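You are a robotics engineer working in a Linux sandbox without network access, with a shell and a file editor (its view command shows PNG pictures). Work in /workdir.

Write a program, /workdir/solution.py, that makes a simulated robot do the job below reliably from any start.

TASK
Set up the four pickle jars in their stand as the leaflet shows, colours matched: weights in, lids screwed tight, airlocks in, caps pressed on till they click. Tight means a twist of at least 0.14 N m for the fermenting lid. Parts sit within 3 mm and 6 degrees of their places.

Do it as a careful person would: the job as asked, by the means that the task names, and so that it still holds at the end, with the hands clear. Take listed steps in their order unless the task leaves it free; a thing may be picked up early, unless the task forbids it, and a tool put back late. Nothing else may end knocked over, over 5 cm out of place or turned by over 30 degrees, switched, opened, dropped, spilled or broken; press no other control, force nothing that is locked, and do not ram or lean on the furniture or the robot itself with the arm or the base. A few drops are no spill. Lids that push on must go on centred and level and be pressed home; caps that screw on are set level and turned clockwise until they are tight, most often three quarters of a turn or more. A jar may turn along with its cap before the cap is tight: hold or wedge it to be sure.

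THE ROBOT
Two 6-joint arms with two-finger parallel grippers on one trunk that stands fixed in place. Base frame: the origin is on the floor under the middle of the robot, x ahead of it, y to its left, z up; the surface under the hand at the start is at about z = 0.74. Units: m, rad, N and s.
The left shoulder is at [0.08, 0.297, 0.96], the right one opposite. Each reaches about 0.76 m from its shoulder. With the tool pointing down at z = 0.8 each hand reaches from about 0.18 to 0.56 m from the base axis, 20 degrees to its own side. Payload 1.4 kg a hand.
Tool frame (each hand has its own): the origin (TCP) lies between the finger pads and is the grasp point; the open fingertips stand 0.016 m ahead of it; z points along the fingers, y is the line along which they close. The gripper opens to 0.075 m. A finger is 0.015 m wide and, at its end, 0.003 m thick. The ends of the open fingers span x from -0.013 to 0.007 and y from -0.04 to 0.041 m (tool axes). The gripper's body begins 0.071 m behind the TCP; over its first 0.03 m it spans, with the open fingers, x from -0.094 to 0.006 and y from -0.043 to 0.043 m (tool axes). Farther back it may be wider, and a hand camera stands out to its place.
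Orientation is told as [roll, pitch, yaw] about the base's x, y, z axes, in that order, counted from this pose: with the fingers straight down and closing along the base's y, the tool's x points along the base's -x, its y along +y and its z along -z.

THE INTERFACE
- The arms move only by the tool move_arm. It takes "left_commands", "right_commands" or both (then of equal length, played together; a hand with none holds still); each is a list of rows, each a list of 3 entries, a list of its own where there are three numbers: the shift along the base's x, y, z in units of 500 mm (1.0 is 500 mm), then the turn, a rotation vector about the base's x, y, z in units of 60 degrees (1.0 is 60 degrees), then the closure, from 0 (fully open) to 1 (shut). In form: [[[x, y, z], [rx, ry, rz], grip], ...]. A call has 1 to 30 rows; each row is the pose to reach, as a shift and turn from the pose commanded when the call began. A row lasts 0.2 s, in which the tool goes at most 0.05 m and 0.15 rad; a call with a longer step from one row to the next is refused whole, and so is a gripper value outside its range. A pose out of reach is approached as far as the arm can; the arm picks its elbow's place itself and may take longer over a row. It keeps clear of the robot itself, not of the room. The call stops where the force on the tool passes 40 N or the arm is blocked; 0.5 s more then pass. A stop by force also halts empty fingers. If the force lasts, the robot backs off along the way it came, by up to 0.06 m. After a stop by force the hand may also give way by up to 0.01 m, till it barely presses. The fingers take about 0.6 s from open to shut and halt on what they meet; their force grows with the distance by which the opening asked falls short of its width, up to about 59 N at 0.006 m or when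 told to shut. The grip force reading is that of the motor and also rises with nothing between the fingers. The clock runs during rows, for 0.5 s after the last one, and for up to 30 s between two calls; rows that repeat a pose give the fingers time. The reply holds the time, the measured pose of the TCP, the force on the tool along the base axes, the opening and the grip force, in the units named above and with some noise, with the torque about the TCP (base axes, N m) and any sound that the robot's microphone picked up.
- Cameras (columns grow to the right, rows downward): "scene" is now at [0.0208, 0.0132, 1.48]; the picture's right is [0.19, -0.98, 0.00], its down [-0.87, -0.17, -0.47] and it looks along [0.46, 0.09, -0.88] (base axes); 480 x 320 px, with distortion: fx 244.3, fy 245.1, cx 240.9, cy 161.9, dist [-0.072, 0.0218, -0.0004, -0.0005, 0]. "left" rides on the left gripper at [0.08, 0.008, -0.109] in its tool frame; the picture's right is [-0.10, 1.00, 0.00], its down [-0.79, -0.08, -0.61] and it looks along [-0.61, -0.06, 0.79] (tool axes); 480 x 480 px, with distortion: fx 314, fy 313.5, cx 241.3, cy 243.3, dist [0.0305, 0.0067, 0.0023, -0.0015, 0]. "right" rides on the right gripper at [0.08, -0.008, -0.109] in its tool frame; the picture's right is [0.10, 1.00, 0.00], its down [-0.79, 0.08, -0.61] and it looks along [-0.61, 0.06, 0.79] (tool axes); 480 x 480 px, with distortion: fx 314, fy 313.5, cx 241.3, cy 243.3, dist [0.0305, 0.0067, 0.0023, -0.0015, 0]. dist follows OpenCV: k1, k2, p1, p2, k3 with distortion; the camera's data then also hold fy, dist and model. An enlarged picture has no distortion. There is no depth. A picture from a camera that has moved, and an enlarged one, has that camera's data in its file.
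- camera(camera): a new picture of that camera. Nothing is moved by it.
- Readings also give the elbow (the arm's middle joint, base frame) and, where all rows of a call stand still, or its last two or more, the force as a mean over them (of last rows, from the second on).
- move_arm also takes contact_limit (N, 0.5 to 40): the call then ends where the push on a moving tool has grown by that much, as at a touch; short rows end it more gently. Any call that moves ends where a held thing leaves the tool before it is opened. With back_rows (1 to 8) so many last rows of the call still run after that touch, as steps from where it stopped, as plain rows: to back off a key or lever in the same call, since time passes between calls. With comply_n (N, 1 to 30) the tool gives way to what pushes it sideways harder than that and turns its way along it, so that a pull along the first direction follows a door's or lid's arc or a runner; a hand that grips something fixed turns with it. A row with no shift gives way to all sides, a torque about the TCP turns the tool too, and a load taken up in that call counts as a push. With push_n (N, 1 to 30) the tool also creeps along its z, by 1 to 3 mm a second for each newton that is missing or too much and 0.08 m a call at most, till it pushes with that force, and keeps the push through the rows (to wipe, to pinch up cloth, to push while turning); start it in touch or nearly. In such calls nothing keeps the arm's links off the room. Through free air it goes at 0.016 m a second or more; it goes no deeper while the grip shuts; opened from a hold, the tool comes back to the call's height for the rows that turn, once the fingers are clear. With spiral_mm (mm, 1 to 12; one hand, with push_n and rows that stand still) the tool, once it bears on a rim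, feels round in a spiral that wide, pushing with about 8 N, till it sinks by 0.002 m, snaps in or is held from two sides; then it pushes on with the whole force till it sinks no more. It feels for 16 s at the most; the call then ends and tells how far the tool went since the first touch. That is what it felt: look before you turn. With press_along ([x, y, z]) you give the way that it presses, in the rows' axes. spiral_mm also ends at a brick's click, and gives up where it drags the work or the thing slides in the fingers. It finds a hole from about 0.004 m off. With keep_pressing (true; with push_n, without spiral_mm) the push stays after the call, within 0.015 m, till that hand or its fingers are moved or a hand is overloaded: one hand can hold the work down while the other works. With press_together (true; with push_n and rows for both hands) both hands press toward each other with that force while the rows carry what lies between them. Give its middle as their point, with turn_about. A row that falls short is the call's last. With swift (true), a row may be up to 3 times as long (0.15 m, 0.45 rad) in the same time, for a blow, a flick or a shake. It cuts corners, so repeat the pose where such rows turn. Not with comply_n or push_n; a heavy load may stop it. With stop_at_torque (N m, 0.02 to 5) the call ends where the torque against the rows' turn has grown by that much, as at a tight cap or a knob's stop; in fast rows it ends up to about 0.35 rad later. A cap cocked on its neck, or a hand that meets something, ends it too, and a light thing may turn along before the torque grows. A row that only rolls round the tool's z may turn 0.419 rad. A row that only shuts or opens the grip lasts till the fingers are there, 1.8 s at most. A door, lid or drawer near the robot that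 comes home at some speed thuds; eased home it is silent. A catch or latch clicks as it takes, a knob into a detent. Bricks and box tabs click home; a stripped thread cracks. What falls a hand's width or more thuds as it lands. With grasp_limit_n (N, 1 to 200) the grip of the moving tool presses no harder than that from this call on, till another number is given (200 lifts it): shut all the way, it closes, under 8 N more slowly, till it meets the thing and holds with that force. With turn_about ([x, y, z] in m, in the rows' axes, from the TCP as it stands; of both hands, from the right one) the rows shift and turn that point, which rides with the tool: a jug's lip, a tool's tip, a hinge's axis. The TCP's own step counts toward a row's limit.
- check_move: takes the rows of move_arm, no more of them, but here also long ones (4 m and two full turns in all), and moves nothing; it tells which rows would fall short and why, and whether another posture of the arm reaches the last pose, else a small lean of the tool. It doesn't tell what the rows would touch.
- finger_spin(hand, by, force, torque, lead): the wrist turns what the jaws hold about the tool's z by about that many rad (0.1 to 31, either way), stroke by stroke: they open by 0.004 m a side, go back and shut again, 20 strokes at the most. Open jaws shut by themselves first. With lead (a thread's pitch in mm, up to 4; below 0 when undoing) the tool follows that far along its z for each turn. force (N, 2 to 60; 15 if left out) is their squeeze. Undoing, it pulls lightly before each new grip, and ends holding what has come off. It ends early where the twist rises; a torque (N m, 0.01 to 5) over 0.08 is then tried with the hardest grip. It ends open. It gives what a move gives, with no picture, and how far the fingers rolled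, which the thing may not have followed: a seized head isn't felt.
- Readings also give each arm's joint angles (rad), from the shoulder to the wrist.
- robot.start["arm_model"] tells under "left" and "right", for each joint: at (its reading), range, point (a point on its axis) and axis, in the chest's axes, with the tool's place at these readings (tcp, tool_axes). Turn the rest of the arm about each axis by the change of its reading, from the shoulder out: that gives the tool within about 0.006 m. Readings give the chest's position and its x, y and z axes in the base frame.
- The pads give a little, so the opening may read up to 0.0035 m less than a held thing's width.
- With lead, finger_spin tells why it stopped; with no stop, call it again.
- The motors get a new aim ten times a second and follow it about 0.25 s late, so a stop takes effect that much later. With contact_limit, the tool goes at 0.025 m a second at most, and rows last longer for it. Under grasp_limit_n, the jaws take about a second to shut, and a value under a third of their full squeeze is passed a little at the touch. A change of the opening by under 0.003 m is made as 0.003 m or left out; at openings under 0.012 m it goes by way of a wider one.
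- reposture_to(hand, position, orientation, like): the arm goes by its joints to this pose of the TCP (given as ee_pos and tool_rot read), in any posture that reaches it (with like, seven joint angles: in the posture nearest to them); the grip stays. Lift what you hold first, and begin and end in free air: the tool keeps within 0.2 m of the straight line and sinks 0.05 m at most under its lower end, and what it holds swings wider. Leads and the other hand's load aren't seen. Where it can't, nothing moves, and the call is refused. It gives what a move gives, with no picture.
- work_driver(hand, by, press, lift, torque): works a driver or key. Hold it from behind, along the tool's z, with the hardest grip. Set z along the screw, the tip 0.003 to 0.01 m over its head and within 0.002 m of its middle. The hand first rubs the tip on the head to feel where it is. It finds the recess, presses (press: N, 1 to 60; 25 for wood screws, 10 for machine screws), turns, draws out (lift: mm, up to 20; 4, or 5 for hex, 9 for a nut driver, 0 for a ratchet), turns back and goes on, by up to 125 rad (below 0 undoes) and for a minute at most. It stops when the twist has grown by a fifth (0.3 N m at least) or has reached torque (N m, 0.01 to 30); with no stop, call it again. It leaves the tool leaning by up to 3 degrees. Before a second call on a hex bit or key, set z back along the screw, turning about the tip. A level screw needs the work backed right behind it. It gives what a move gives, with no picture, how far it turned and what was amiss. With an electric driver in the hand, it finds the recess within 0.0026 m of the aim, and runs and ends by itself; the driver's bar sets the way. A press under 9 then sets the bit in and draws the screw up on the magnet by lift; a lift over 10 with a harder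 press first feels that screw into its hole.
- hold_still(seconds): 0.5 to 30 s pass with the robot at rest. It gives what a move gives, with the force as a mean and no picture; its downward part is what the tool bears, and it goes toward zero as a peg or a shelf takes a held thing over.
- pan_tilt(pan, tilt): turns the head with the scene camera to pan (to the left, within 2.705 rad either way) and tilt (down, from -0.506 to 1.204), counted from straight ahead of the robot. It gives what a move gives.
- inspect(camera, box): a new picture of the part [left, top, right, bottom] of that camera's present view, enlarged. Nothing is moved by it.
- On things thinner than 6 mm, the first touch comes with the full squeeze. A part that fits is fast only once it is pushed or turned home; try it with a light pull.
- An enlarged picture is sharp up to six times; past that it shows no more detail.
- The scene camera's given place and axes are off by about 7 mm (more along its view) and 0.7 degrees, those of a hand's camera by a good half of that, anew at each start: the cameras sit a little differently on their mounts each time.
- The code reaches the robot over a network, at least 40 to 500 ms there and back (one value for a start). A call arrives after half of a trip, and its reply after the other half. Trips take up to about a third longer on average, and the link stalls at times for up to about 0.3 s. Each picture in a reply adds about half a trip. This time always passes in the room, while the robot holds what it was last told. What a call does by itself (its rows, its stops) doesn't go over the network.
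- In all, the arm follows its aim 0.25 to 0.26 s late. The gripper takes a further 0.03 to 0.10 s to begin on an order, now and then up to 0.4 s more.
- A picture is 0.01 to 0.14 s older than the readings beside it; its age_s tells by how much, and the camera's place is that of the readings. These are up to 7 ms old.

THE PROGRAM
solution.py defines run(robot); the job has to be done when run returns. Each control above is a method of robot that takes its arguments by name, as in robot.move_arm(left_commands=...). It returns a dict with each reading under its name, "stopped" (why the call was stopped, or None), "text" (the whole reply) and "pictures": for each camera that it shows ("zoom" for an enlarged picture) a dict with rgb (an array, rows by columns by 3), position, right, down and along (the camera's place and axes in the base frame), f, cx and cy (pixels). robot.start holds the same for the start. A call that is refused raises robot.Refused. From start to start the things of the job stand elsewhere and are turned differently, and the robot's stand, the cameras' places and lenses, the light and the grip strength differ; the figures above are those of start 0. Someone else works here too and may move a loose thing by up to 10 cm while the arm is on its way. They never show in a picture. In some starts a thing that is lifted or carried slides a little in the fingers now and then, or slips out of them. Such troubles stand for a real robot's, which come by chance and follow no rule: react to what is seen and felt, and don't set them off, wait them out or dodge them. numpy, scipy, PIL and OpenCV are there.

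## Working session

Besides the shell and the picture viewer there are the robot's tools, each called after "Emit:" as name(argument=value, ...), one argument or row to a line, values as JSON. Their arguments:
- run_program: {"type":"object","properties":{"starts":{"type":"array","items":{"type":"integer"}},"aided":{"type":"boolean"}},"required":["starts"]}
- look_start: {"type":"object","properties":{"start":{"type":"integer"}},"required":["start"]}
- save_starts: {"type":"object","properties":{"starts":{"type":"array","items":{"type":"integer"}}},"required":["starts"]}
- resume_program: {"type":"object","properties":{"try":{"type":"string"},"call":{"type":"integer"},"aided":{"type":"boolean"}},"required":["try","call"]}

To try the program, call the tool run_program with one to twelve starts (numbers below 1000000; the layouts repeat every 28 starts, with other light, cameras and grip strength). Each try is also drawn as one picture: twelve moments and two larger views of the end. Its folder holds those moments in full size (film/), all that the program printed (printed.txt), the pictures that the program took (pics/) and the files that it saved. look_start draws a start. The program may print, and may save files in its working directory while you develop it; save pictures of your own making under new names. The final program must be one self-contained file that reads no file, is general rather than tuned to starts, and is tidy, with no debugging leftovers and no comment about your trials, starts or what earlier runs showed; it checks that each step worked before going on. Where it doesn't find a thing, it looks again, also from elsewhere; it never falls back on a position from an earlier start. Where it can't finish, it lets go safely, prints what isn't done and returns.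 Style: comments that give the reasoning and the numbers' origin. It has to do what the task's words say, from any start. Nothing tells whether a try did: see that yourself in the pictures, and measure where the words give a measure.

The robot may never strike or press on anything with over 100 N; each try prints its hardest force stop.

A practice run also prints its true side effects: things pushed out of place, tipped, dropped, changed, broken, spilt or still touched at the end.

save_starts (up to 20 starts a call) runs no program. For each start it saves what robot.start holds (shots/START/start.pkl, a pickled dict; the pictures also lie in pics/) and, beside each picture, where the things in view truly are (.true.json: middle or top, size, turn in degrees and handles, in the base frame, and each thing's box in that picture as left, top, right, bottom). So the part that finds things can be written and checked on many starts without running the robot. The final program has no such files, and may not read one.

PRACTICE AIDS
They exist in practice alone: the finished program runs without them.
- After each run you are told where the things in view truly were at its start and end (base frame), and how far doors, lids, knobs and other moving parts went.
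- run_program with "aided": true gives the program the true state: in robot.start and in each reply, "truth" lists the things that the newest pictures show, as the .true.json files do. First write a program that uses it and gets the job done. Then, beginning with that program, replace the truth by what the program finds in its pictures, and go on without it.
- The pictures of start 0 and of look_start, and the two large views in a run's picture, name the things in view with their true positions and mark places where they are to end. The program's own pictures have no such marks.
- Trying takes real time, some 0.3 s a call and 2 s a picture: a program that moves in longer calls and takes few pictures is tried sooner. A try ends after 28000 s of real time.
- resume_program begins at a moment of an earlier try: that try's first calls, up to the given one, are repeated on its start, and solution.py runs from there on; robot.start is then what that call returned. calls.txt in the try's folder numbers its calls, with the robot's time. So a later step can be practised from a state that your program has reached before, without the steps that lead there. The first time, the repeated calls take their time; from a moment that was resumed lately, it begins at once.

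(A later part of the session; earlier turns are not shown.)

```bash
cd /workdir && cat src/a_base.py src/g_control.py
```

```text
"""Sets up four pickle jars in their stand, in the leaflet's order: jars, weights, lids, airlocks, caps.

The arms' readings are off by more than these parts' play, so everything is placed by sight: known
shapes are fitted to the edges in the pictures, and one filter learns from these fits where the things,
the cameras and the hands truly are. Each step is checked by sight, touch or sound. After a mishap the
program looks round again and goes on from what it finds.

Units are m, rad, N and s; poses are in the base frame unless said otherwise.
"""

import collections
import contextlib
import copy
import functools
import itertools

import cv2
import numpy as np
from scipy.spatial.transform import Rotation

TABLE_Z = 0.74
UP = np.array([0.0, 0.0, 1.0])
EYE = np.eye(3)
DEG = np.pi / 180
COLOURS = ("green", "red", "yellow", "purple")  # the stand's labels, in their order
TOOL_DOWN = np.diag([-1.0, 1.0, -1.0])  # the tool's axes at roll = pitch = yaw = 0


def rot(vector):
    return Rotation.from_rotvec(vector).as_matrix()


def rotvec(matrix):
    return Rotation.from_matrix(matrix).as_rotvec()


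def norm(vector):
    return float(np.linalg.norm(vector))


def unit(vectors):
    return vectors / (np.linalg.norm(vectors, axis=-1, keepdims=True) + 1e-12)


def skew(v):
    return np.array([[0, -v[2], v[1]], [v[2], 0, -v[0]], [-v[1], v[0], 0.0]])


def swing(a, b):
    """The smallest turn (a rotation vector) that takes direction a to direction b."""
    axis = np.cross(a, b)
    return unit(axis) * np.arctan2(norm(axis), a @ b)


class Pose:
    """A rigid frame: origin p and axes R (in columns)."""

    def __init__(self, p=(0, 0, 0), R=EYE):
        self.p, self.R = np.array(p, float), np.array(R, float)

    def __matmul__(self, other):
        return Pose(self.p + self.R @ other.p, self.R @ other.R)

    def __call__(self, points):
        return np.asarray(points) @ self.R.T + self.p

    @property
    def z(self):
        return self.R[:, 2]

    def inv(self):
        return Pose(-self.R.T @ self.p, self.R.T)

    def moved(self, shift, turn=None):
        """Shifted, and turned about its own origin; both in the outer frame's axes."""
        return Pose(self.p + shift, self.R if turn is None else rot(turn) @ self.R)

    def nudged(self, twist):
        return self.moved(twist[:3], twist[3:])

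    def twist_to(self, other):
        return np.r_[other.p - self.p, rotvec(other.R @ self.R.T)]

    def turned_about(self, point, turn):
        R = rot(turn)
        return Pose(point + R @ (self.p - point), R @ self.R)


# ------------------------------------------------------------------------------------------------
# Moving an arm. Its joints are soft springs with friction, so each command is the wanted angle,
# plus the lag that friction will cause, plus the wind-up that gives a wanted force.
# ------------------------------------------------------------------------------------------------

STIFFNESS = np.array([80.0, 80, 80, 10, 10, 10])  # N m per rad, from pressing on the table
# From moves in free air: how far each joint stops short (rad, and rad per N m that it bears), and how exactly.
LAG, LAG_PER_TORQUE = np.array([3, 2.5, 1.5, 5, 3, 2.5]) * 1e-3, 1.1e-3
SCATTER = np.array([1.5, 3, 4, 4, 2, 2]) * 1e-3
# How far (m) the command may lie off the tool when a call ends; beyond, the robot calls the arm blocked.
STILL_STRAY, TURNING_STRAY = 0.08, 0.13
SUBSETS = [list(some) for count in range(1, 7) for some in itertools.combinations(range(6), count)]


class Mishap(Exception):
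    """A step did not go as planned; the job looks again and goes on from what it finds."""


class NoWay(Mishap):
    """There is no free way to a pose; nothing has moved."""


class Stuck(Exception):
    """An arm does not come free; the job has to end."""


class Arm(ArmModel):
    def __init__(self, world, hand, reading):
        super().__init__(world.belief, hand, reading)
        self.world, self.aim, self.aim_known = world, self.read_pose(reading), True
        self.command, self.closure, self.push, self.sounds = self.q, 0.0, 0.0, ""
        self.held = self.grasp = None
        self.point = np.zeros(3)  # where, in the tool's frame, loads and pushes act
        self.slant = 0.0  # how far a push may lean away from the wrist: newtons outward for each one down
        self.way = np.zeros(6)  # from -1 to 1: which way each joint is leaning on its friction
        self.friction = np.ones(6)  # of each joint, against the usual

    def send(self, commands, **options):
        """Play these joint commands, a row each, with more rows where a step would be too long."""
        poses, last = [], self.aim
        for command in commands:
            step = last.twist_to(Posture(self.hand, command).tool)
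            parts = int(max(norm(step[:3]) / 0.042, norm(step[3:]) / 0.13)) + 1  # within a row's 0.05 m and 0.15 rad
            poses += [last.nudged(step * (i + 1) / parts) for i in range(parts)]
            last = poses[-1]
        self.command = commands[-1]
        for first in range(0, len(poses), 30):
            twists = [self.aim.twist_to(pose) for pose in poses[first:first + 30]]
            rows = [[list(twist[:3] / 0.5), list(twist[3:] / (60 * DEG)), self.closure] for twist in twists]
            reply = self.world.robot.move_arm(**{self.hand + "_commands": rows}, **options)
            self.world.read(reply)
            self.aim = self.aim.nudged(twists[-1])
            self.sounds += str(reply.get("heard", ""))
            if reply["stopped"] or "out of reach" in reply["text"]:
                trace("STOP", reply["stopped"], self.width, self.force)
                self.aim, self.command, self.aim_known = self.read_pose(reply), self.q, False
                self.way[:] = self.push = self.slant = 0.0
                raise Mishap(reply["stopped"] or f"a pose was out of the {self.hand} arm's reach")

    def wind_up(self, q, push):
        """What the joints need beyond q to bear the load, and to push down with so many newtons."""
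        posture = Posture(self.hand, q)
        point = posture.tool(self.point)
        lever = point - posture.points[3]
        outward = unit(lever * [1, 1, 0]) * min(self.slant, norm(lever[:2]) / max(-lever[2], 0.01))
        return (self.load * UP + push * (outward - UP)) @ posture.slopes(point)[:3] / STIFFNESS

    def most_push(self, stray):
        """The push at which the command lies so far off the tool."""
        off = Posture(self.hand, self.q + self.wind_up(self.q, 20.0)).tool.p - Posture(self.hand, self.q).tool.p
        return 20.0 * stray / norm(off)

    def pushes(self, force, stray, rows=0):
        """A push for each row: by 3 N a row to force, held for a moment, then eased to what may last."""
        change = 3.0 * np.arange(1, 1 + max(rows, int(abs(force - self.push) / 3) + 1 + 2 * (force > 0)))
        easing = np.arange(force - 3, self.most_push(stray) - 3, -3.0)
        return np.r_[self.push + np.clip(force - self.push, -change, change), easing]

    def paced(self, rows, most):
        """Rows are put in between where shoulder or elbow would turn by over most (rad), since they lag unevenly.
        An elbow that is straightened fast sets the whole arm swinging, so that is done slowly."""
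        rows = np.vstack([np.r_[self.q, self.push], rows])
        stretching, paced = rows[:, 2].min() < STRETCHED, []
        for a, b in zip(rows, rows[1:]):
            elbow = 0.035 if stretching and min(a[2], b[2]) < 1.0 else most
            paced += list(np.linspace(a, b, 2 + int(max(abs(b[1] - a[1]) / most, abs(b[2] - a[2]) / elbow)))[1:])
        return paced

    def drive(self, path, push=0.0, free=True, most=0.15):
        """Go through these joint readings. In free air, where the arm ends tells its friction."""
        commands, last = [], self.q
        for row in self.paced(np.c_[path, np.broadcast_to(push, len(path))], most):
            q, self.push = row[:6], row[6]
            self.way = np.clip(self.way + (q - last) / 0.002, -1, 1)
            lag = LAG + LAG_PER_TORQUE * np.abs(Posture(self.hand, q).gravity(self.load))
            commands.append(np.clip(q + self.way * self.friction * lag + self.wind_up(q, self.push), END_LOW, END_HIGH))
            last = q
        record("from", self.hand, self.q, np.array(path), np.array(commands), self.load, push, free)
        self.send(commands + commands[-1:])
        self.slant *= self.push > 0
        record("to", self.hand, self.q, self.force, self.torque, self.way.copy())
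        if free:
            short = np.clip((last - self.q) * np.trunc(self.way) / lag, -1, 1)
            self.friction = np.clip(self.friction + 0.1 * short, 0.5, 2.0)
        trace("  drive", self.hand, len(commands), "short", np.round((last - self.q) * 1e3), "xyz", np.round((Posture(self.hand, last).tool.p - Posture(self.hand, self.q).tool.p) * 1e3, 1), "F", self.force, self.torque, "w", self.width, self.sounds)

    def follow(self, tools, **options):
        self.drive([self.joints(tool) for tool in tools], **options)

    def glide(self, goal, pace=0.012, **options):
        """A short, straight move of the tool, slower at both ends."""
        twist = self.tool.twist_to(goal)
        parts = eased(max(norm(twist[:3]) / pace, norm(twist[3:]) / 0.08))
        self.follow([self.tool.nudged(twist * part) for part in parts], most=5 * pace, **options)

    def shift(self, by, **options):
        self.glide(self.tool.moved(by), **options)

    def settle(self, local, goal, across, upright=0.002):
        """Bring a frame that rides with the tool (local) to goal, within across (m) sideways.

        A joint that slips stops a little anywhere, so only those are moved that gain more than they add."""
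        goal = self.attainable(goal @ local.inv()) @ local
        scale = 1 / np.array([across, across, upright, DEG, DEG, 3 * DEG])
        for _ in range(9):
            now = self.tool @ local
            error = scale * now.twist_to(goal)
            if norm(error) < 1.3:
                break
            slopes = scale[:, None] * self.posture.slopes(self.base.inv()(now.p))
            best, least = None, error @ error
            for some in SUBSETS:
                step = np.zeros(6)
                step[some] = np.linalg.lstsq(slopes[:, some], error, rcond=None)[0]
                cost = (norm(error - slopes @ step) ** 2 + norm(slopes[:, some] * SCATTER[some]) ** 2
                        + step @ step / 0.05 ** 2)
                if cost < least:
                    best, least = step, cost
            if best is None:
                break
            self.way = np.sign(best)
            self.drive([self.q + best])
            if self.q[2] < STRETCHED:  # it may swing for a while
                self.rest(2.5)
        trace("  settled", np.round((self.tool @ local).twist_to(goal) * ([1e3] * 3 + [57] * 3), 1))

    def press(self, force):
        """Push straight down from where the tool is with so many newtons."""
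        self.way[:] = 0
        pushes = self.pushes(force, STILL_STRAY)
        self.drive([self.q] * len(pushes), push=pushes, free=False)

    def sink(self, force, most):
        """Push down until the tool goes no deeper, or by most (m); going down uses the wind-up, so it is renewed."""
        floor = self.tool.p[2] - most
        for _ in range(5):
            height = self.tool.p[2]
            self.press(force)
            if height - self.tool.p[2] < 0.001 or self.tool.p[2] < floor:
                break

    def rest(self, seconds):
        self.world.read(self.world.robot.hold_still(seconds=seconds))

    def open_to(self, width):
        self.closure = float(np.clip(1 - width / FULL_WIDTH, 0, 1))
        self.send([self.command] * 3)

    def grip(self, force):
        self.closure = 1.0
        self.send([self.command] * 7, grasp_limit_n=force)

    def heard_click(self):
        return "snap" in self.sounds or "click" in self.sounds

    def find_aim(self):
        """After a stop, the commanded pose is known only roughly; a move by joints sets it anew."""
        if not self.aim_known:
            self.aim = Posture(self.hand, self.q).tool
            angles = Rotation.from_matrix(self.aim.R @ TOOL_DOWN).as_euler("xyz")
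            reply = self.world.robot.reposture_to(hand=self.hand, position=list(self.aim.p), orientation=list(angles))
            self.world.read(reply)
            self.aim_known = True


def eased(steps):
    """Shares of a way, about that many, closer together at both ends."""
    count = int(np.ceil(steps * 1.3 + 0.5))
    part = np.arange(1, count + 1) / count
    return part - 0.6 * np.sin(2 * np.pi * part) / (2 * np.pi) * (count > 2)
```

```bash
cd /workdir && cat src/h_plan.py
```

```text
# ------------------------------------------------------------------------------------------------
# Planning: which hand takes a thing and how, by way of which free places, and along which path.
# ------------------------------------------------------------------------------------------------

# height: of the grip on the thing; depth: from the fingertip back to the grip; width: what is
# gripped; opening: of the fingers round it; force: of the grip (N); load: the thing's weight (N);
# tilts: the leans (degrees) at which the fingers' sloping edges and the hand stay off thing and table;
# roll: of the hand about its fingers (degrees).
# A jar is held below its neck, a weight by its knob, an airlock below its rim. At 30 N a part stays
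# put in the fingers while it is pushed in, and keeps its shape.
Hold = collections.namedtuple("Hold", "height depth width opening force load tilts roll", defaults=[0])
HOLD = {"jar": Hold(0.070, 0.016, 0.056, 0.075, 45, 2.4, range(10, 71, 10)),
        "weight": Hold(0.0185, 0.007, 0.014, 0.032, 30, 0.3, range(10, 56, 5)),
        "lid": Hold(0.0105, 0.008, 0.060, 0.075, 30, 0.1, range(10, 56, 5)),
        "airlock": Hold(0.060, 0.012, 0.030, 0.048, 30, 0.1, range(10, 76, 5)),
        "cap": Hold(0.0095, 0.007, 0.036, 0.052, 30, 0.0, range(10, 56, 5))}
TOUCH = Hold(HEIGHT["cap"], 0.0, 0.0, 0.0, 0, 0.0, range(10, 56, 5))  # the shut fingertips on a cap's top
# How these change for what is hard to reach: the fingers' very ends, higher up, and finer steps of lean. Far out, the
# camera hangs low; it clears the stand or the rack if a lid is held by its grommet, or if the hand is rolled.
# A rolled hand grips lower, so that its upper finger still meets the thing's side.
STRETCH = {"jar": [dict(height=0.072, depth=0.012, tilts=np.arange(65, 72, 1.5))],
           "weight": [dict(height=0.0195, depth=0.004, tilts=np.arange(49, 59, 1.5)),
                      *(dict(height=0.017, depth=0.005, opening=0.028, tilts=range(53, 66, 2), roll=roll)
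                        for roll in (-40, -30, 30, 40))],
           "lid": [dict(height=0.012, depth=0.004, tilts=np.arange(42, 57, 2)),
                   dict(height=0.0215, depth=0.005, width=0.0204, opening=0.038, tilts=np.arange(44, 59, 1.5))],
           "airlock": [dict(height=0.063 if roll else 0.068, depth=depth, tilts=range(71, 81), roll=roll)
                       for roll in (0, -30, 30) for depth in (0.008, 0.004)],
           "cap": [dict(height=0.0105, depth=0.004, tilts=np.arange(42, 57, 2))]}
HEADINGS = sorted(np.r_[-105:106:15, -10, -5, 5, 10] * DEG, key=abs)  # of the lean, from straight out
SIDEWAYS = np.array([0, 10, -10, 20, -20]) * DEG  # about the axis of a thing that lies on its side
NEAR, WIDE = 0.004, 0.015  # m kept from other things: at a grasp, and on the way
STACK_TOP = {"jar": 0.105, "weight": 0.105, "lid": 0.108, "airlock": 0.18, "cap": 0.185}  # in the stand, over the table
LIFT = 0.03  # a thing is first lifted this far, and looked at
REGRASP = 3.0  # the cost of setting a thing down on the way, against that of awkward poses
# The robot itself: the plate, and the arms' feet on it.
TRUNK = [Block((0, 0), 0, PLATE_CORNER[:2], PLATE_CORNER[2]),
         *(Block(yaw_axis(hand), 0, (0, 0), 1.0, 0.07) for hand in SIDE)]


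class Room:
    """All that a hand must keep clear of, but for the things that it is working on."""

    def __init__(self, world, without=(), extra=()):
        table = world.table
        corners = table.middle + (lattice(*np.outer(table.half, (-1, 1)), [0]) @ about(2, table.heading).T)[:, :2]
        # Walls stand 0.04 m beyond the table's right edge, and behind its far one.
        walls = [Block((0.5, np.sort(corners[:, 1])[1] - 1.025), 0, (2, 1), 3.0),
                 Block((np.sort(corners[:, 0])[2] + 1.0, 0), 0, (1, 2), 3.0)]
        self.blocks = [block_of(thing) for thing in world.known() if thing.holder is None and thing not in without]
        self.blocks += [*filter(None, (world.leaflet, world.rack)), *TRUNK, *walls, *extra]
        self.middle, self.half, self.top, self.radius, self.lean, heading = map(np.array, zip(*(
            (block.middle, block.half, block.top, block.radius, block.lean, block.heading) for block in self.blocks)))
        self.cos, self.sin = np.cos(heading), np.sin(heading)

    def distances(self, points):
        """From each point to the nearest block; negative within."""
        x, y = points[:, :1] - self.middle[:, 0], points[:, 1:2] - self.middle[:, 1]
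        u = np.abs(x * self.cos + y * self.sin - self.lean * (points[:, 2:] - TABLE_Z)) - self.half[:, 0]
        v = np.abs(y * self.cos - x * self.sin) - self.half[:, 1]
        flat = np.hypot(np.maximum(u, 0), np.maximum(v, 0)) + np.minimum(np.maximum(u, v), 0) - self.radius
        over = points[:, 2:] - self.top
        return (np.hypot(np.maximum(flat, 0), np.maximum(over, 0)) + np.minimum(np.maximum(flat, over), 0)).min(1)

    def clearance(self, arm, tool, width, load=np.zeros((0, 3)), slack=0.0):
        """How far the hand, and the points of its load, stay from all else; -1 if out of reach."""
        posture = arm.posture_for(tool, slack)
        if posture is None:
            return -1.0
        links = np.vstack([arm.base(posture.points[2:5]), tool([-0.044, 0, -0.12])])
        hand = np.vstack([BULK[arm.hand], fingers(round(width, 3))])
        lowest = tool(np.vstack([BULK[arm.hand], load]))[:, 2].min()
        distances = self.distances(np.vstack([links, tool(np.vstack([hand, load]))]))
        gap = min(distances[:4].min() - LINK_RADIUS, distances[4:].min(), lowest - TABLE_Z)
        if tool.p[0] < 0.32:  # the robot guards its plate by the readings, which differ from the true pose
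            read = Posture(arm.hand, posture.q - arm.deflection(posture.q)).tool(hand)
            gap = min(gap, (np.abs(read) - PLATE_CORNER).max(1).min())
        return gap


@functools.lru_cache(None)
def fingers(width):
    return np.vstack([finger_points(width, side) for side in (1, -1)])


class Grasp:
    """A hand's hold on a round thing. The fingers close square to its axis and lean from it by tilt.
    Only a firm hold is good for fitting; the others just bring a thing to a better place."""

    def __init__(self, arm, kind, tilt, hold, firm=True):
        self.arm, self.kind, self.tilt, self.hold, self.firm = arm, kind, tilt, hold, firm
        self.lowest = TABLE_Z - 0.001  # for the fingertips
        self.point = np.array([0.004, 0, 0.016]) + hold.depth * np.array([-0.3, 0, -0.95])  # up the finger's middle
        R = leaning(0.0, tilt) @ about(2, hold.roll * DEG)
        self.hand = Pose(UP * hold.height - R @ self.point, R)  # the tool in the thing's frame, at heading 0

    def as_held(self):
        """The same hold, as the thing truly sits in the fingers."""
        held, hand = copy.copy(self), self.arm.held.local.inv()
        held.hand = Pose(R=about(2, np.arctan2(*hand.R[:2, 1]))) @ hand
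        held.lowest = TABLE_Z - 0.01  # a thing that has slid up must still be set down; the soft joints give that much
        return held

    def tool(self, pose, heading):
        return Pose(pose.p, (pose.R if is_lying(pose) else EYE) @ about(2, heading)) @ self.hand

    def rise(self, pose):
        """How far above the grasp the fingertips pass over the thing, with 12 mm to spare."""
        top = RADIUS[self.kind] if is_lying(pose) else HEIGHT[self.kind] - self.hold.height
        return top + self.hold.depth + abs(self.hand.R[2, 1]) * self.hold.opening / 2 + 0.012

    def best(self, room, pose):
        """The cost and the tool's pose of the best way to have this hold on a thing at pose."""
        offset = pose.p - yaw_axis(self.arm.hand)
        away = np.pi * (self.tilt < 0) if is_lying(pose) else np.arctan2(offset[1], offset[0])
        best, slack = (np.inf, None), 0.0 if self.firm else 0.03
        # Close to the robot's plate, a hand only fits if it is square to it.
        for turn in SIDEWAYS if is_lying(pose) else HEADINGS + [-away] * int(pose.p[0] < 0.25):
            tool = self.tool(pose, away + turn)
            # Least awkward: the wrist right over the grip (at 10 degrees), and little sway in it.
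            cost = ((np.arccos(-tool.z[2]) - 10 * DEG) / (50 * DEG)) ** 2 + (turn / (70 * DEG)) ** 2
            cost += 0 if self.firm else 2 + 2000 * max(0.007 - self.hold.depth, 0) + abs(self.hold.roll) / 4
            if cost > best[0] or tool(fingers(self.hold.opening))[:, 2].min() < self.lowest:
                continue
            gap = min(room.clearance(self.arm, tool, self.hold.opening, slack=slack), 0.03)
            above = tool.moved(UP * self.rise(pose))
            if gap > NEAR and room.clearance(self.arm, above, self.hold.opening, slack=slack) > NEAR:
                # Near a straight elbow, friction can read as a force that stops the arm, and no reach is left to spare.
                elbow = self.arm.posture_for(tool, slack).q[2]
                cost += (0.007 / gap) ** 2 + (0.4 / (elbow - 0.2)) ** 2 + 100 * max((0.56 if self.firm else 0.66) - elbow, 0)
                best = min(best, (cost, tool), key=lambda each: each[0])
        return best

    def sweep(self, room, pose):
        """The widest run of headings, the anticlockwise end first, through which this hold can turn a thing."""
        offset = pose.p - yaw_axis(self.arm.hand)
        headings = np.arctan2(offset[1], offset[0]) + np.arange(90, -91, -5) * DEG
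        free = [room.clearance(self.arm, tool, self.hold.opening, slack=-0.1) > 0.008
                and self.arm.posture_for(tool.moved(UP * (self.rise(pose) + 0.01)), 0.0) is not None
                for tool in (self.tool(pose, heading) for heading in headings)]
        runs = [list(headings[list(run)]) for ok, run in itertools.groupby(range(len(free)), free.__getitem__) if ok]
        return max(runs, key=len, default=[])


def polar(arm, tool):
    """A tool's pose as distance, bearing and height about the arm's yaw axis, and three angles."""
    offset = tool.p - yaw_axis(arm.hand)
    bearing = np.arctan2(offset[1], offset[0])
    angles = Rotation.from_matrix(about(2, -bearing) @ tool.R @ TOOL_DOWN).as_euler("ZXY")
    return np.r_[norm(offset[:2]), bearing, tool.p[2], angles]


def from_polar(arm, values):
    out, bearing, height, heading, roll, pitch = values
    return Pose(yaw_axis(arm.hand) * [1, 1, 0] + about(2, bearing) @ [out, 0, height],
                about(2, bearing + heading) @ about(0, roll) @ about(1, pitch) @ TOOL_DOWN)


def find_path(room, arm, start, goal, width, load):
    """Tool poses, a row each: up, round the yaw axis (which keeps a load upright) and down. Or None."""
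    def steps(a, b, pace):
        return max(norm(np.r_[b[0] - a[0], (b[1] - a[1]) * max(a[0], b[0]), b[2] - a[2]]) / pace,
                   norm(b[3:] - a[3:] + [b[1] - a[1], 0, 0]) / (3 * pace))

    def clear(a, b, least):
        count = int(steps(a, b, 0.012)) + 2
        return all(room.clearance(arm, from_polar(arm, a + part * (b - a)), width, load, 0.055) > least
                   for part in np.linspace(0, 1, count)[:0:-1])

    def exits(tool, height):
        """Where the tool can rise to. Far out it has to draw in or to lean more; close by, to move out."""
        end, least = polar(arm, tool), min(WIDE, max(room.clearance(arm, tool, width, load, 0.055), 0.0) - 0.003)
        overs = [end + [np.clip(0.25 - end[0], -pull, pull), 0, max(height - end[2], 0), 0, 0, -lean * DEG]
                 for lean in (0, 10, 20) for pull in (0, 0.015, 0.04, 0.1, 0.2)]
        overs.sort(key=lambda over: arm.is_stretched(from_polar(arm, over)))
        return list(itertools.islice((over for over in overs if clear(end, over, least)), 3))

    for height in min(start.p[2], goal.p[2]) + np.arange(0.01, 0.33, 0.03):
        for over in itertools.product(exits(start, height), exits(goal, height)):
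            if clear(*over, WIDE - 0.0031):
                corners = [polar(arm, start), *over, polar(arm, goal)]
                return [from_polar(arm, a + part * (b - a)) for a, b in zip(corners, corners[1:])
                        if steps(a, b, 1) > 1e-4 for part in eased(steps(a, b, 0.03))]
    return None


# One carry: the tool's pose at each end, where the thing is to be then, and whether that is its place.
Leg = collections.namedtuple("Leg", "cost grasp pick put pose final")


class Planner:
    def __init__(self, world):
        self.world = world
        self.tried = []  # things and grasps since the last step that went well
        self.vetted = {}  # where each thing lay when it was found to stay within reach

    def distrust(self, thing, grasp):
        """How often much the same grasp has just gone wrong on this thing."""
        return sum(other is thing and used.arm is grasp.arm and abs(used.tilt - grasp.tilt) < 8 * DEG
                   for other, used in self.tried)

    def tries(self, thing):
        return sum(other is thing for other, _ in self.tried)

    def grasps(self, kind, hold=None, firm=True):
        hold = hold or HOLD[kind]
        return [Grasp(arm, kind, tilt * DEG, hold, firm) for arm in self.world.arms.values() for tilt in hold.tilts]

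    def all_grasps(self, thing):
        """The usual holds on a thing, those at full stretch, and any others that its state calls for."""
        kind, usual = thing.kind, HOLD[thing.kind]
        grasps = self.grasps(kind)
        for changes in STRETCH[kind] + [dict(tilts=(0, -10, -20))]:  # the last is for things close to the robot
            grasps += self.grasps(kind, usual._replace(**changes), firm=False)
        if is_lying(thing.pose):  # it is gripped from above, so the lean from its axis is near a right angle
            tilts = tuple(side * tilt for side in (1, -1) for tilt in range(30, 151, 15))
            for height in (usual.height, 0.55 * HEIGHT[kind]):
                grasps += self.grasps(kind, usual._replace(height=height, depth=0.007, tilts=tilts), firm=False)
        if thing.holder:
            thing.holder.grasp = thing.holder.grasp.as_held()
            grasps.append(thing.holder.grasp)
        return grasps

    def choices(self, grasps, room, pose):
        found = {grasp: grasp.best(room, pose) for grasp in grasps}
        return {grasp: each for grasp, each in found.items() if each[1] is not None}

    def least_cost(self, grasps, room, pose):
        return min((cost for cost, _ in self.choices(grasps, room, pose).values()), default=np.inf)

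    def starts(self, thing, grasps):
        """The ways to take a thing, or the one in which it is held."""
        if thing.holder:
            return {thing.holder.grasp: (0.0, thing.holder.tool)}
        found = self.choices(grasps, Room(self.world, [thing]), thing.pose)
        return {grasp: (cost + 0.5 * self.distrust(thing, grasp), tool) for grasp, (cost, tool) in found.items()}

    def cheapest(self, thing, legs):
        """The cheapest of these legs for which there is a way, or None."""
        room = Room(self.world, [thing])
        for leg in sorted(legs, key=lambda leg: leg.cost)[:8]:
            load = (leg.pick.inv() @ thing.pose)(envelope(thing.kind))
            start = leg.pick if thing.holder else leg.pick.moved(UP * LIFT)
            if find_path(room, leg.grasp.arm, start, leg.put.moved(UP * 0.045), leg.grasp.hold.width, load) is not None:
                return leg
        return None

    def later_room(self, thing):
        """The room when this thing's turn comes: the earlier kinds are off the table and in the stand, which may
        have slid by 8 mm till then."""
        kinds, world = list(STACK_TOP), self.world
        gone = [other for kind in kinds[:kinds.index(thing.kind) + 1] for other in world.known(kind)]
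        stacks = [Block(world.stand.pose([x, 0, 0]), 0, (0, 0), TABLE_Z + top, RADIUS[kind] + 0.008)
                  for x in POCKET_X.values() for kind, top in list(STACK_TOP.items())[:kinds.index(thing.kind) + 1]]
        return Room(world, gone, stacks)

    def hemmed_in(self, kind):
        """Things of later kinds that would be much harder to take from behind the filled stand than they are now."""
        kinds = list(STACK_TOP)
        for thing in (thing for later in kinds[kinds.index(kind) + 1:] for thing in self.world.known(later)):
            if thing.seat is None and norm(self.vetted.get(thing, 0) - thing.pose.p) > 0.01:
                grasps = self.all_grasps(thing)
                later = self.least_cost(grasps, self.later_room(thing), thing.pose)
                if later < REGRASP:
                    self.vetted[thing] = thing.pose.p
                elif later > self.least_cost(grasps, Room(self.world, [thing]), thing.pose) + 1:
                    yield thing

    def in_the_way(self, thing):
        """Neighbours, still where they were found, without which a thing could be taken."""
        grasps = self.all_grasps(thing)
        return [other for other in self.world.parts() if other is not thing and not other.seat and not other.set_aside
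                and norm(other.middle - thing.middle) < 0.25
                and self.choices(grasps, Room(self.world, [thing, other]), thing.pose)]

    def turning(self, lid):
        """A grasp that can turn a seated lid by long strokes, and their headings. Upright, it can push harder."""
        room = Room(self.world, self.world.stack(lid.seat))
        sweeps = {grasp: grasp.sweep(room, Pose(lid.pose.p)) for grasp in self.grasps("lid")}
        merits = {grasp: min(len(sweep), 26) - grasp.tilt / (2 * DEG) - 10 * self.distrust(lid, grasp)
                  for grasp, sweep in sweeps.items() if len(sweep) >= 6}
        if not merits:
            raise NoWay(f"no hand has room to turn the {lid}")
        grasp = max(merits, key=merits.get)
        return grasp, sweeps[grasp]

    def pressing(self, cap):
        """A way to set the shut fingertips on a seated cap, and the tool's pose."""
        found = self.choices(self.grasps("cap", TOUCH), Room(self.world, self.world.stack(cap.seat)), cap.pose)
        if not found:
            raise NoWay("no hand has room to press the cap")
        grasp = min(found, key=lambda grasp: found[grasp][0] + 0.5 * self.distrust(cap, grasp))
        return grasp, found[grasp][1]

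    def aside(self, thing):
        """A carry to a free place from which the thing can be taken in its turn."""
        grasps, room, later = self.all_grasps(thing), Room(self.world, [thing]), self.later_room(thing)
        starts, legs = self.starts(thing, grasps), []
        for pose in self.free_places(thing, room) if starts else []:
            rest = self.least_cost(grasps, later, pose)
            if rest < np.inf and (thing.holder or norm(pose.p - thing.pose.p) > 0.06):
                legs += [Leg(starts[grasp][0] + cost + rest, grasp, starts[grasp][1], tool, pose, False)
                         for grasp, (cost, tool) in self.choices(starts, room, pose).items()]
        return self.cheapest(thing, legs)

    def free_places(self, thing, room):
        """Poses on bare table, well apart, the roomiest and handiest first."""
        points = lattice(np.arange(0.26, 0.66, 0.015), np.arange(-0.45, 0.46, 0.015), [TABLE_Z])
        size = HEIGHT[thing.kind] / 2 if is_lying(thing.pose) else RADIUS[thing.kind]
        gaps = np.minimum(room.distances(points), -self.world.table.outside(points)) - size
        merit = np.minimum(gaps, 0.06) - 0.1 * np.linalg.norm(points[:, :2] - (0.36, 0), axis=1)
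        places = []
        for point in points[[i for i in np.argsort(-merit) if gaps[i] > 0.018]]:
            if len(places) < 14 and all(norm(point - other) > 0.055 for other in places):
                places.append(point)
        poses = [Pose(point) for point in places]
        if is_lying(thing.pose):
            poses += [lying(point, heading * DEG, thing.kind) for point in places[:6] for heading in range(0, 360, 45)]
        return poses

    def direct(self, starts, ends, goal):
        return [Leg(starts[grasp][0] + cost, grasp, starts[grasp][1], tool, goal, True)
                for grasp, (cost, tool) in ends.items() if grasp in starts]

    def indirect(self, thing, grasps, starts, ends):
        """First legs of the ways that set the thing down once or twice."""
        room = Room(self.world, [thing])
        places = [(pose, self.choices(grasps, room, pose)) for pose in self.free_places(thing, room)]
        onward = {grasp: cost for grasp, (cost, _) in ends.items()}  # with this grasp, what is left to pay
        legs = []
        for _ in range(2):
            later = dict(onward)
            for pose, holds in places:
                rests = [cost + onward.get(grasp, np.inf) for grasp, (cost, _) in holds.items()]
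                rest = REGRASP + min(rests, default=np.inf)
                for grasp, (cost, tool) in holds.items():
                    later[grasp] = min(later.get(grasp, np.inf), cost + rest)
                    if grasp in starts and rest < np.inf:
                        legs.append(Leg(starts[grasp][0] + cost + rest, grasp, starts[grasp][1], tool, pose, False))
            if legs:
                break
            onward = later
        return legs
```

```bash
cd /workdir && sed -n 1,330p src/i_job.py
```

```text
# ------------------------------------------------------------------------------------------------
# The job.
# ------------------------------------------------------------------------------------------------

# In the leaflet's order. on: what a thing sits on; height: of its foot over that one's; depth: how far below
# the rim that is; loose: how much higher it is let go, or stands until it is home; within: below that it
# counts as in; play: sideways, as a sigma. The heights are measured on parts that are home.
Seat = collections.namedtuple("Seat", "on height depth loose within play")
SEAT = {"jar": Seat("stand", 0.0105, 0.0155, 0.0, 0.006, 0.0006),
        "weight": Seat("jar", 0.069, 0.026, 0.002, 0.012, 0.0012),
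        "lid": Seat("jar", 0.081, 0.014, 0.005, 0.008, 0.0005),
        "airlock": Seat("lid", 0.015, 0.011, 0.003, 0.005, 0.0005),
        "cap": Seat("airlock", 0.0635, 0.0105, 0.002, 0.004, 0.0005)}
# Where a seat is tried, one after the other: along the fingers' lean, and across it, where pictures tell more.
ASIDE = 0.001 * np.array([[0, 0], [0, 0], [-1.8, 0], [1.8, 0], [-3.6, 0], [3.6, 0], [0, 1.5], [0, -1.5]])
# The lid needs 0.14 N m. The wrist's friction adds up to 0.09 to the reading, so both bounds lie that much higher.
FREE_TORQUE, TIGHT_TORQUE = 0.11, 0.24
EMPTY = 0.004  # the opening of fingers that have shut on nothing
PATIENCE = 12  # mishaps that one step of the leaflet may have
CRUISE = TABLE_Z + HEIGHT["jar"] + 0.03  # an empty hand passes over whatever may have been moved into its way

# Views of the table: distance, inward bearing and height of the tool, its turn and its lean (degrees).
TOUR = ((0.30, 40, 0.97, 0, 3), (0.38, 45, 0.95, -30, 15), (0.33, 5, 0.96, 30, 0), (0.25, -10, 0.94, 0, -3),
        (0.36, -30, 0.95, 10, 5), (0.44, 10, 0.94, 0, 25))


def parked(arm):
    """High, and drawn back to its own side, an arm hides nothing from the head."""
    return from_polar(arm, [0.26, (-25 if arm.hand == "right" else 40) * DEG, 1.16, 0, 0, -45 * DEG])


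class Job:
    def __init__(self, robot):
        self.robot, self.world = robot, World(robot, Arm)
        self.planner = Planner(self.world)
        self.doubted = None  # the thing that is being worked on
        self.mapped = self.sure = False  # whether the room has been seen at all, and since the last mishap
        self.wary = True  # whether a neighbour that seems to be gone is a reason to look round

    @property
    def troubles(self):
        return Mishap, self.robot.Refused, np.linalg.LinAlgError, cv2.error

    # Looking round.

    def travel(self, arm, goal):
        held = arm.held
        load = held.local(envelope(held.kind)) if held else np.zeros((0, 3))
        width = max(arm.width, (1 - arm.closure) * FULL_WIDTH)
        path = find_path(Room(self.world), arm, arm.tool, goal, width, load)
        if path is None:
            raise NoWay(f"the {arm.hand} arm finds no free way")
        if path:
            arm.follow(path)

    def park(self, arms):
        for arm in arms:
            if norm(arm.tool.p - parked(arm).p) > 0.05:
                self.travel(arm, parked(arm))

    def begin(self):
        """The first look. The head then stays as it is: its pictures are enlarged instead."""
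        world = self.world
        self.park(world.arms.values())
        if world.head is None:
            world.read(self.robot.pan_tilt(pan=0.0, tilt=0.95))
            world.head = Head(world.belief, self.robot.camera(camera="scene")["pictures"]["scene"])
        picture = world.panorama()
        world.map_room(picture)
        world.find_stand(picture)
        world.observe(picture, world.head)
        world.search([picture])
        world.find_rack(picture)
        world.observe(picture, world.head)
        self.tour(picture)
        self.mapped = True

    def tour(self, panorama, doubts=()):
        """Views from many postures show what the head can't see, and how each arm differs from its readings."""
        world, pictures = self.world, [panorama]
        for arm in world.arms.values():
            side, first = SIDE[arm.hand], len(pictures)
            for out, bearing, height, turn, tilt in TOUR:
                view = from_polar(arm, [out, side * bearing * DEG, height, side * turn * DEG, 0, -tilt * DEG])
                try:
                    self.travel(arm, view)
                except NoWay:
                    continue
                pictures.append(world.through_hand(arm))
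                if len(pictures) <= first + 3:
                    world.align(pictures[-1], arm)
                world.observe(pictures[-1], arm, most=12)
            self.park([arm])
        for picture in pictures:
            if world.stand.local is None:
                world.find_stand(picture)
        world.review(pictures)
        world.search_again(pictures, doubts)
        trace("missing", [str(thing) for thing in world.things if thing.local is None])

    def survey(self):
        """With both arms out of the way, check all that is known and look for what is not."""
        world = self.world
        self.park(world.arms.values())
        picture = world.panorama()
        world.find_stand(picture)
        self.find_fallen()
        verdicts, lost = world.observe(picture, world.head), []
        for thing in sorted(world.parts(), key=lambda thing: list(SEAT).index(thing.kind)):
            verdict = verdicts.get(thing)
            unproven = thing is self.doubted and not verdict
            if not thing.holder and (verdict is False or thing.parent in lost or unproven):
                lost.append(thing)
        trace("LOST", [(str(thing), thing.pose.p, verdicts.get(thing)) for thing in lost])
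        for thing in lost:
            if not thing.seat:
                thing.forget()
        world.search_again([picture], lost)
        world.observe(picture, world.head)
        doubts = [thing for thing in lost if thing.seat and thing.misses > 1]
        elusive = self.planner.tries(self.doubted) % 3 == 2  # one view alone can't tell how far away a thing is
        wanting = doubts or elusive or len(world.known()) < len(world.things)
        if wanting and not any(arm.held for arm in world.arms.values()):
            self.tour(picture, doubts)
        self.wary, self.doubted = bool(lost), None
        trace("missing", [str(thing) for thing in world.things if thing.local is None])

    def find_fallen(self):
        """A thing that slipped from the fingers may have fallen into its place. That is checked before the
        table is, since the head would take it for one that stands behind the stand."""
        world = self.world
        for thing in world.things:
            if (thing.local is None and thing.bound and thing.bound in self.open_places(thing.kind)
                    and not world.seated(thing.kind, thing.bound)):
                thing.seat = thing.bound
                self.assume_seated(thing)
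                picture = world.through_head(thing.middle, 6)
                vote = world.vote([picture], thing.kind, thing.colour, thing.pose, world.scene(thing))
                trace("REP fallen", thing, vote)
                if vote < (0.52 if thing.kind == "weight" else 0.35):  # pale pickles alone pass for a weight up to 0.4
                    thing.forget()

    def look(self, arm, things, zoom=None):
        """Measure these things, and others near, with the hand's camera and the head's. Verdicts by thing."""
        world = self.world
        verdicts = world.observe(world.through_hand(arm), arm, things, most=7)
        if zoom:
            picture = world.through_head(things[-1].middle, zoom)
            for thing, verdict in world.observe(picture, world.head, things, most=6).items():
                if verdict or verdicts.get(thing) is None:
                    verdicts[thing] = verdict
        for thing, verdict in verdicts.items():
            thing.misses = 0 if verdict else thing.misses + (verdict is False)
        check(things)
        return verdicts

    # Choosing what to do next.

    def done(self, kind, colour):
        thing = self.world.seated(kind, colour)
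        return thing is not None and (thing.fast or kind not in ("lid", "cap"))

    def seat_pose(self, kind, colour):
        seat = SEAT[kind]
        return Pose(self.world.seated(seat.on, colour).pose([POCKET_X[colour] * (kind == "jar"), 0, seat.height]))

    def standoff(self, thing, colour):
        return thing.pose.p - self.seat_pose(thing.kind, colour).p

    def open_places(self, kind):
        """The colours at which all that comes before this kind is done, and this one is not."""
        earlier = list(SEAT)[:list(SEAT).index(kind)]
        return [colour for colour in COLOURS
                if all(self.done(each, colour) for each in earlier) and not self.done(kind, colour)]

    def moves(self, kind):
        """What could be moved next, the best first: the thing, the colour of its place, and the leg or None."""
        world, planner = self.world, self.planner
        held = [arm.held for arm in world.arms.values() if arm.held]
        for thing in [] if held else planner.hemmed_in(kind):
            yield thing, None, planner.aside(thing)
        for thing in held:  # after two mishaps in one grip, a fresh grip is the better way on
            if planner.distrust(thing, thing.holder.grasp) > 1:
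                yield thing, None, planner.aside(thing)
        goals = {colour: self.seat_pose(kind, colour) for colour in self.open_places(kind)}
        loose = [thing for thing in held or world.known(kind)
                 if thing.kind == kind and thing.seat is None and thing.colour in (None, *goals)]
        rooms = {colour: Room(world, world.stack(colour)) for colour in goals}
        grasps = {thing: planner.all_grasps(thing) for thing in loose}
        starts = {thing: planner.starts(thing, grasps[thing]) for thing in loose}
        pairs = [(thing, colour) for thing in loose if starts[thing]
                 for colour in goals if thing.colour in (None, colour)]

        def ends(among, colour):
            return planner.choices([grasp for grasp in among if grasp.firm], rooms[colour], goals[colour])

        legs = {(thing, colour): planner.direct(starts[thing], ends(starts[thing], colour), goals[colour])
                for thing, colour in pairs}
        direct = [pair for pair in pairs if legs[pair]]

        def urgency(pair):  # first serve what has the fewest other partners
            partners = min(sum(other[i] is pair[i] for other in direct) for i in (0, 1))
            return partners, min(leg.cost for leg in legs[pair])

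        for thing, colour in sorted(direct, key=urgency):
            yield thing, colour, planner.cheapest(thing, legs[thing, colour])
        for thing, colour in pairs:
            detours = planner.indirect(thing, grasps[thing], starts[thing], ends(grasps[thing], colour))
            yield thing, colour, planner.cheapest(thing, detours)
        for other in held or [other for thing in loose for other in planner.in_the_way(thing)]:
            yield other, None, planner.aside(other)

    # Taking and letting go.

    def approach(self, thing, grasp, tool):
        """Bring the open fingers round a thing, as tool is to it now; it may be moved meanwhile."""
        arm, planned, rise = grasp.arm, thing.pose, grasp.rise(thing.pose)
        self.park(other for other in self.world.arms.values() if other is not arm)
        arm.closure = 1 - grasp.hold.opening / FULL_WIDTH

        def at(height):
            if is_lying(planned):
                return (thing.pose @ planned.inv() @ tool).moved(UP * height)
            return tool.moved(thing.pose.p - planned.p + UP * height)

        high = next((height for height in np.linspace(max(rise, CRUISE - tool.p[2]), rise, 6)
                     if arm.posture_for(at(height), 0.0) is not None and not arm.is_stretched(at(height))), rise)
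        self.travel(arm, at(high))
        if abs(grasp.tilt) > 60 * DEG and not is_lying(planned):  # so far out, the arm's model is off by about 5 mm
            thing.loosen(spread(0.005, 0.004, 0.5 * DEG))
        for other, verdict in self.confirm(arm, thing, 3).items():
            if verdict is False and self.wary and other.seat is None and norm(other.middle - thing.middle) < 0.2:
                raise Mishap(f"the {other} is not where it was")
        if high > rise + 0.03:
            arm.glide(at(rise), 0.02)
            self.confirm(arm, thing, proof=False)
        arm.glide(at(rise))
        if is_lying(planned) and self.world.turn_round(self.world.through_hand(arm), thing):
            raise Mishap(f"the {thing} lies the other way round")
        arm.glide(at(0.0))
        self.confirm(arm, thing, proof=False)
        arm.settle(Pose(), at(0.0), 0.0015)
        if arm.q[2] < STRETCHED and norm(arm.tool.p - at(0.0).p) > max(0.7 * grasp.hold.depth, 0.0035):
            raise Mishap(f"the fingers do not reach round the {thing}")

    def confirm(self, arm, thing, zoom=None, proof=True):
        """See that a thing is where it should be. Without proof it is enough that nothing speaks against that."""
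        verdicts = self.look(arm, [thing], zoom)
        if not verdicts.get(thing):
            arm.rest(3.0)  # a stretched arm may swing for so long
            verdicts = self.look(arm, [thing], 5)
        if verdicts.get(thing) is False or (proof and not verdicts.get(thing)):
            raise Mishap(f"the {thing} is not where it should be")
        return verdicts

    def check_hold(self, arm, others=(), zoom=None):
        """Measure how the held thing sits in the fingers; if it doesn't show there, it has slid farther."""
        thing = arm.held
        if arm.width < EMPTY:
            raise Mishap(f"the {thing} has slipped out of the fingers")
        verdicts = self.look(arm, [*others, thing], zoom)
        if verdicts.get(thing) is False:
            thing.loosen(4 * thing.freedom())
            verdicts = self.look(arm, [*others, thing], zoom)
        return verdicts

    def take(self, thing, grasp):
        arm, hold = grasp.arm, grasp.hold
        arm.grip(hold.force)
        if abs(arm.width - hold.width) > 0.005:
            raise Mishap(f"the grip on the {thing} is {arm.width * 1000:.0f} mm wide")
        local = arm.tool.inv() @ thing.pose  # the pads centre it, and set its axis square to their travel
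        local = local.turned_about(local(UP * hold.height), swing(local.z, local.z * [1, 0, 1]))
        local.p[1] = 0.0
        thing.put(arm.tool @ local, in_frame(arm.tool, [0.001, 0.0003, 0.001, 0.4 * DEG, DEG, 0.4 * DEG]), arm)
        arm.held, arm.grasp, arm.load, arm.point = thing, grasp, hold.load, local(UP * HEIGHT[thing.kind] / 2)

    def release(self, arm):
        """Let go of the held thing, which is in its seat or on the table."""
        thing, pose = arm.held, arm.held.pose
        arm.load = 0.0
        arm.press(0.0)
        arm.open_to(HOLD[thing.kind].width + (0.008 if thing.kind == "weight" else 0.02))
        arm.held = None
        if thing.seat:
            return self.assume_seated(thing)
        if is_lying(pose):
            pose = lying(thing.middle, np.arctan2(*pose.z[1::-1]), thing.kind)
        else:
            pose = Pose(np.r_[pose.p[:2], TABLE_Z])
        thing.leave(pose, sliding(thing.kind, pose, 0.002))

    def assume_seated(self, thing):
        seat = SEAT[thing.kind]
        unsure = seat.loose * (thing.kind in ("lid", "cap"))  # pictures have to tell how far down these are
        pose = self.seat_pose(thing.kind, thing.seat).moved(UP * unsure / 2)
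        doubt = spread(seat.play, 0.0004 + unsure / 2, (0.3 + 300 * unsure) * DEG)
        thing.put(pose, doubt, self.world.seated(seat.on, thing.seat))

    def withdraw(self, thing, grasp):
        """Lift the hand off a thing, and see that it has stayed."""
        grasp.arm.shift(UP * (grasp.rise(thing.pose) + 0.01))
        if thing.seat and thing.kind in ("jar", "weight"):
            if self.look(grasp.arm, [thing], 6).get(thing) is False:
                raise Mishap(f"the {thing} has not stayed in its place")
        else:
            self.confirm(grasp.arm, thing, 6)
        trace("REP seated", thing, thing.seat and (self.standoff(thing, thing.seat) * 1e3).round(1), round(np.arccos(min(1.0, thing.local.z[2])) / DEG, 1))

    def tool_for(self, thing, pose, like):
        """The tool's pose, turned as little as can be from like, that gives the held thing this pose."""
        R = rot(swing(like.R @ thing.local.z, pose.z)) @ like.R
        return Pose(pose.p - R @ thing.local.p, R)

    def set_down(self, thing, leg):
        arm = thing.holder
        self.travel(arm, self.tool_for(thing, leg.pose, leg.put).moved(UP * 0.03))
        self.check_hold(arm, zoom=3)
        arm.glide(self.tool_for(thing, leg.pose, leg.put), 0.006, free=False)
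        arm.press(2.0)

    # Fitting.

    def sight(self, thing, colour, zoom):
        """Measure the held thing against what it goes into."""
        below, stand = self.world.seated(SEAT[thing.kind].on, colour), self.world.stand
        verdicts = self.check_hold(thing.holder, dict.fromkeys([stand, below]), zoom)
        if verdicts.get(thing) is False or abs(thing.holder.width - HOLD[thing.kind].width) > 0.005:
```

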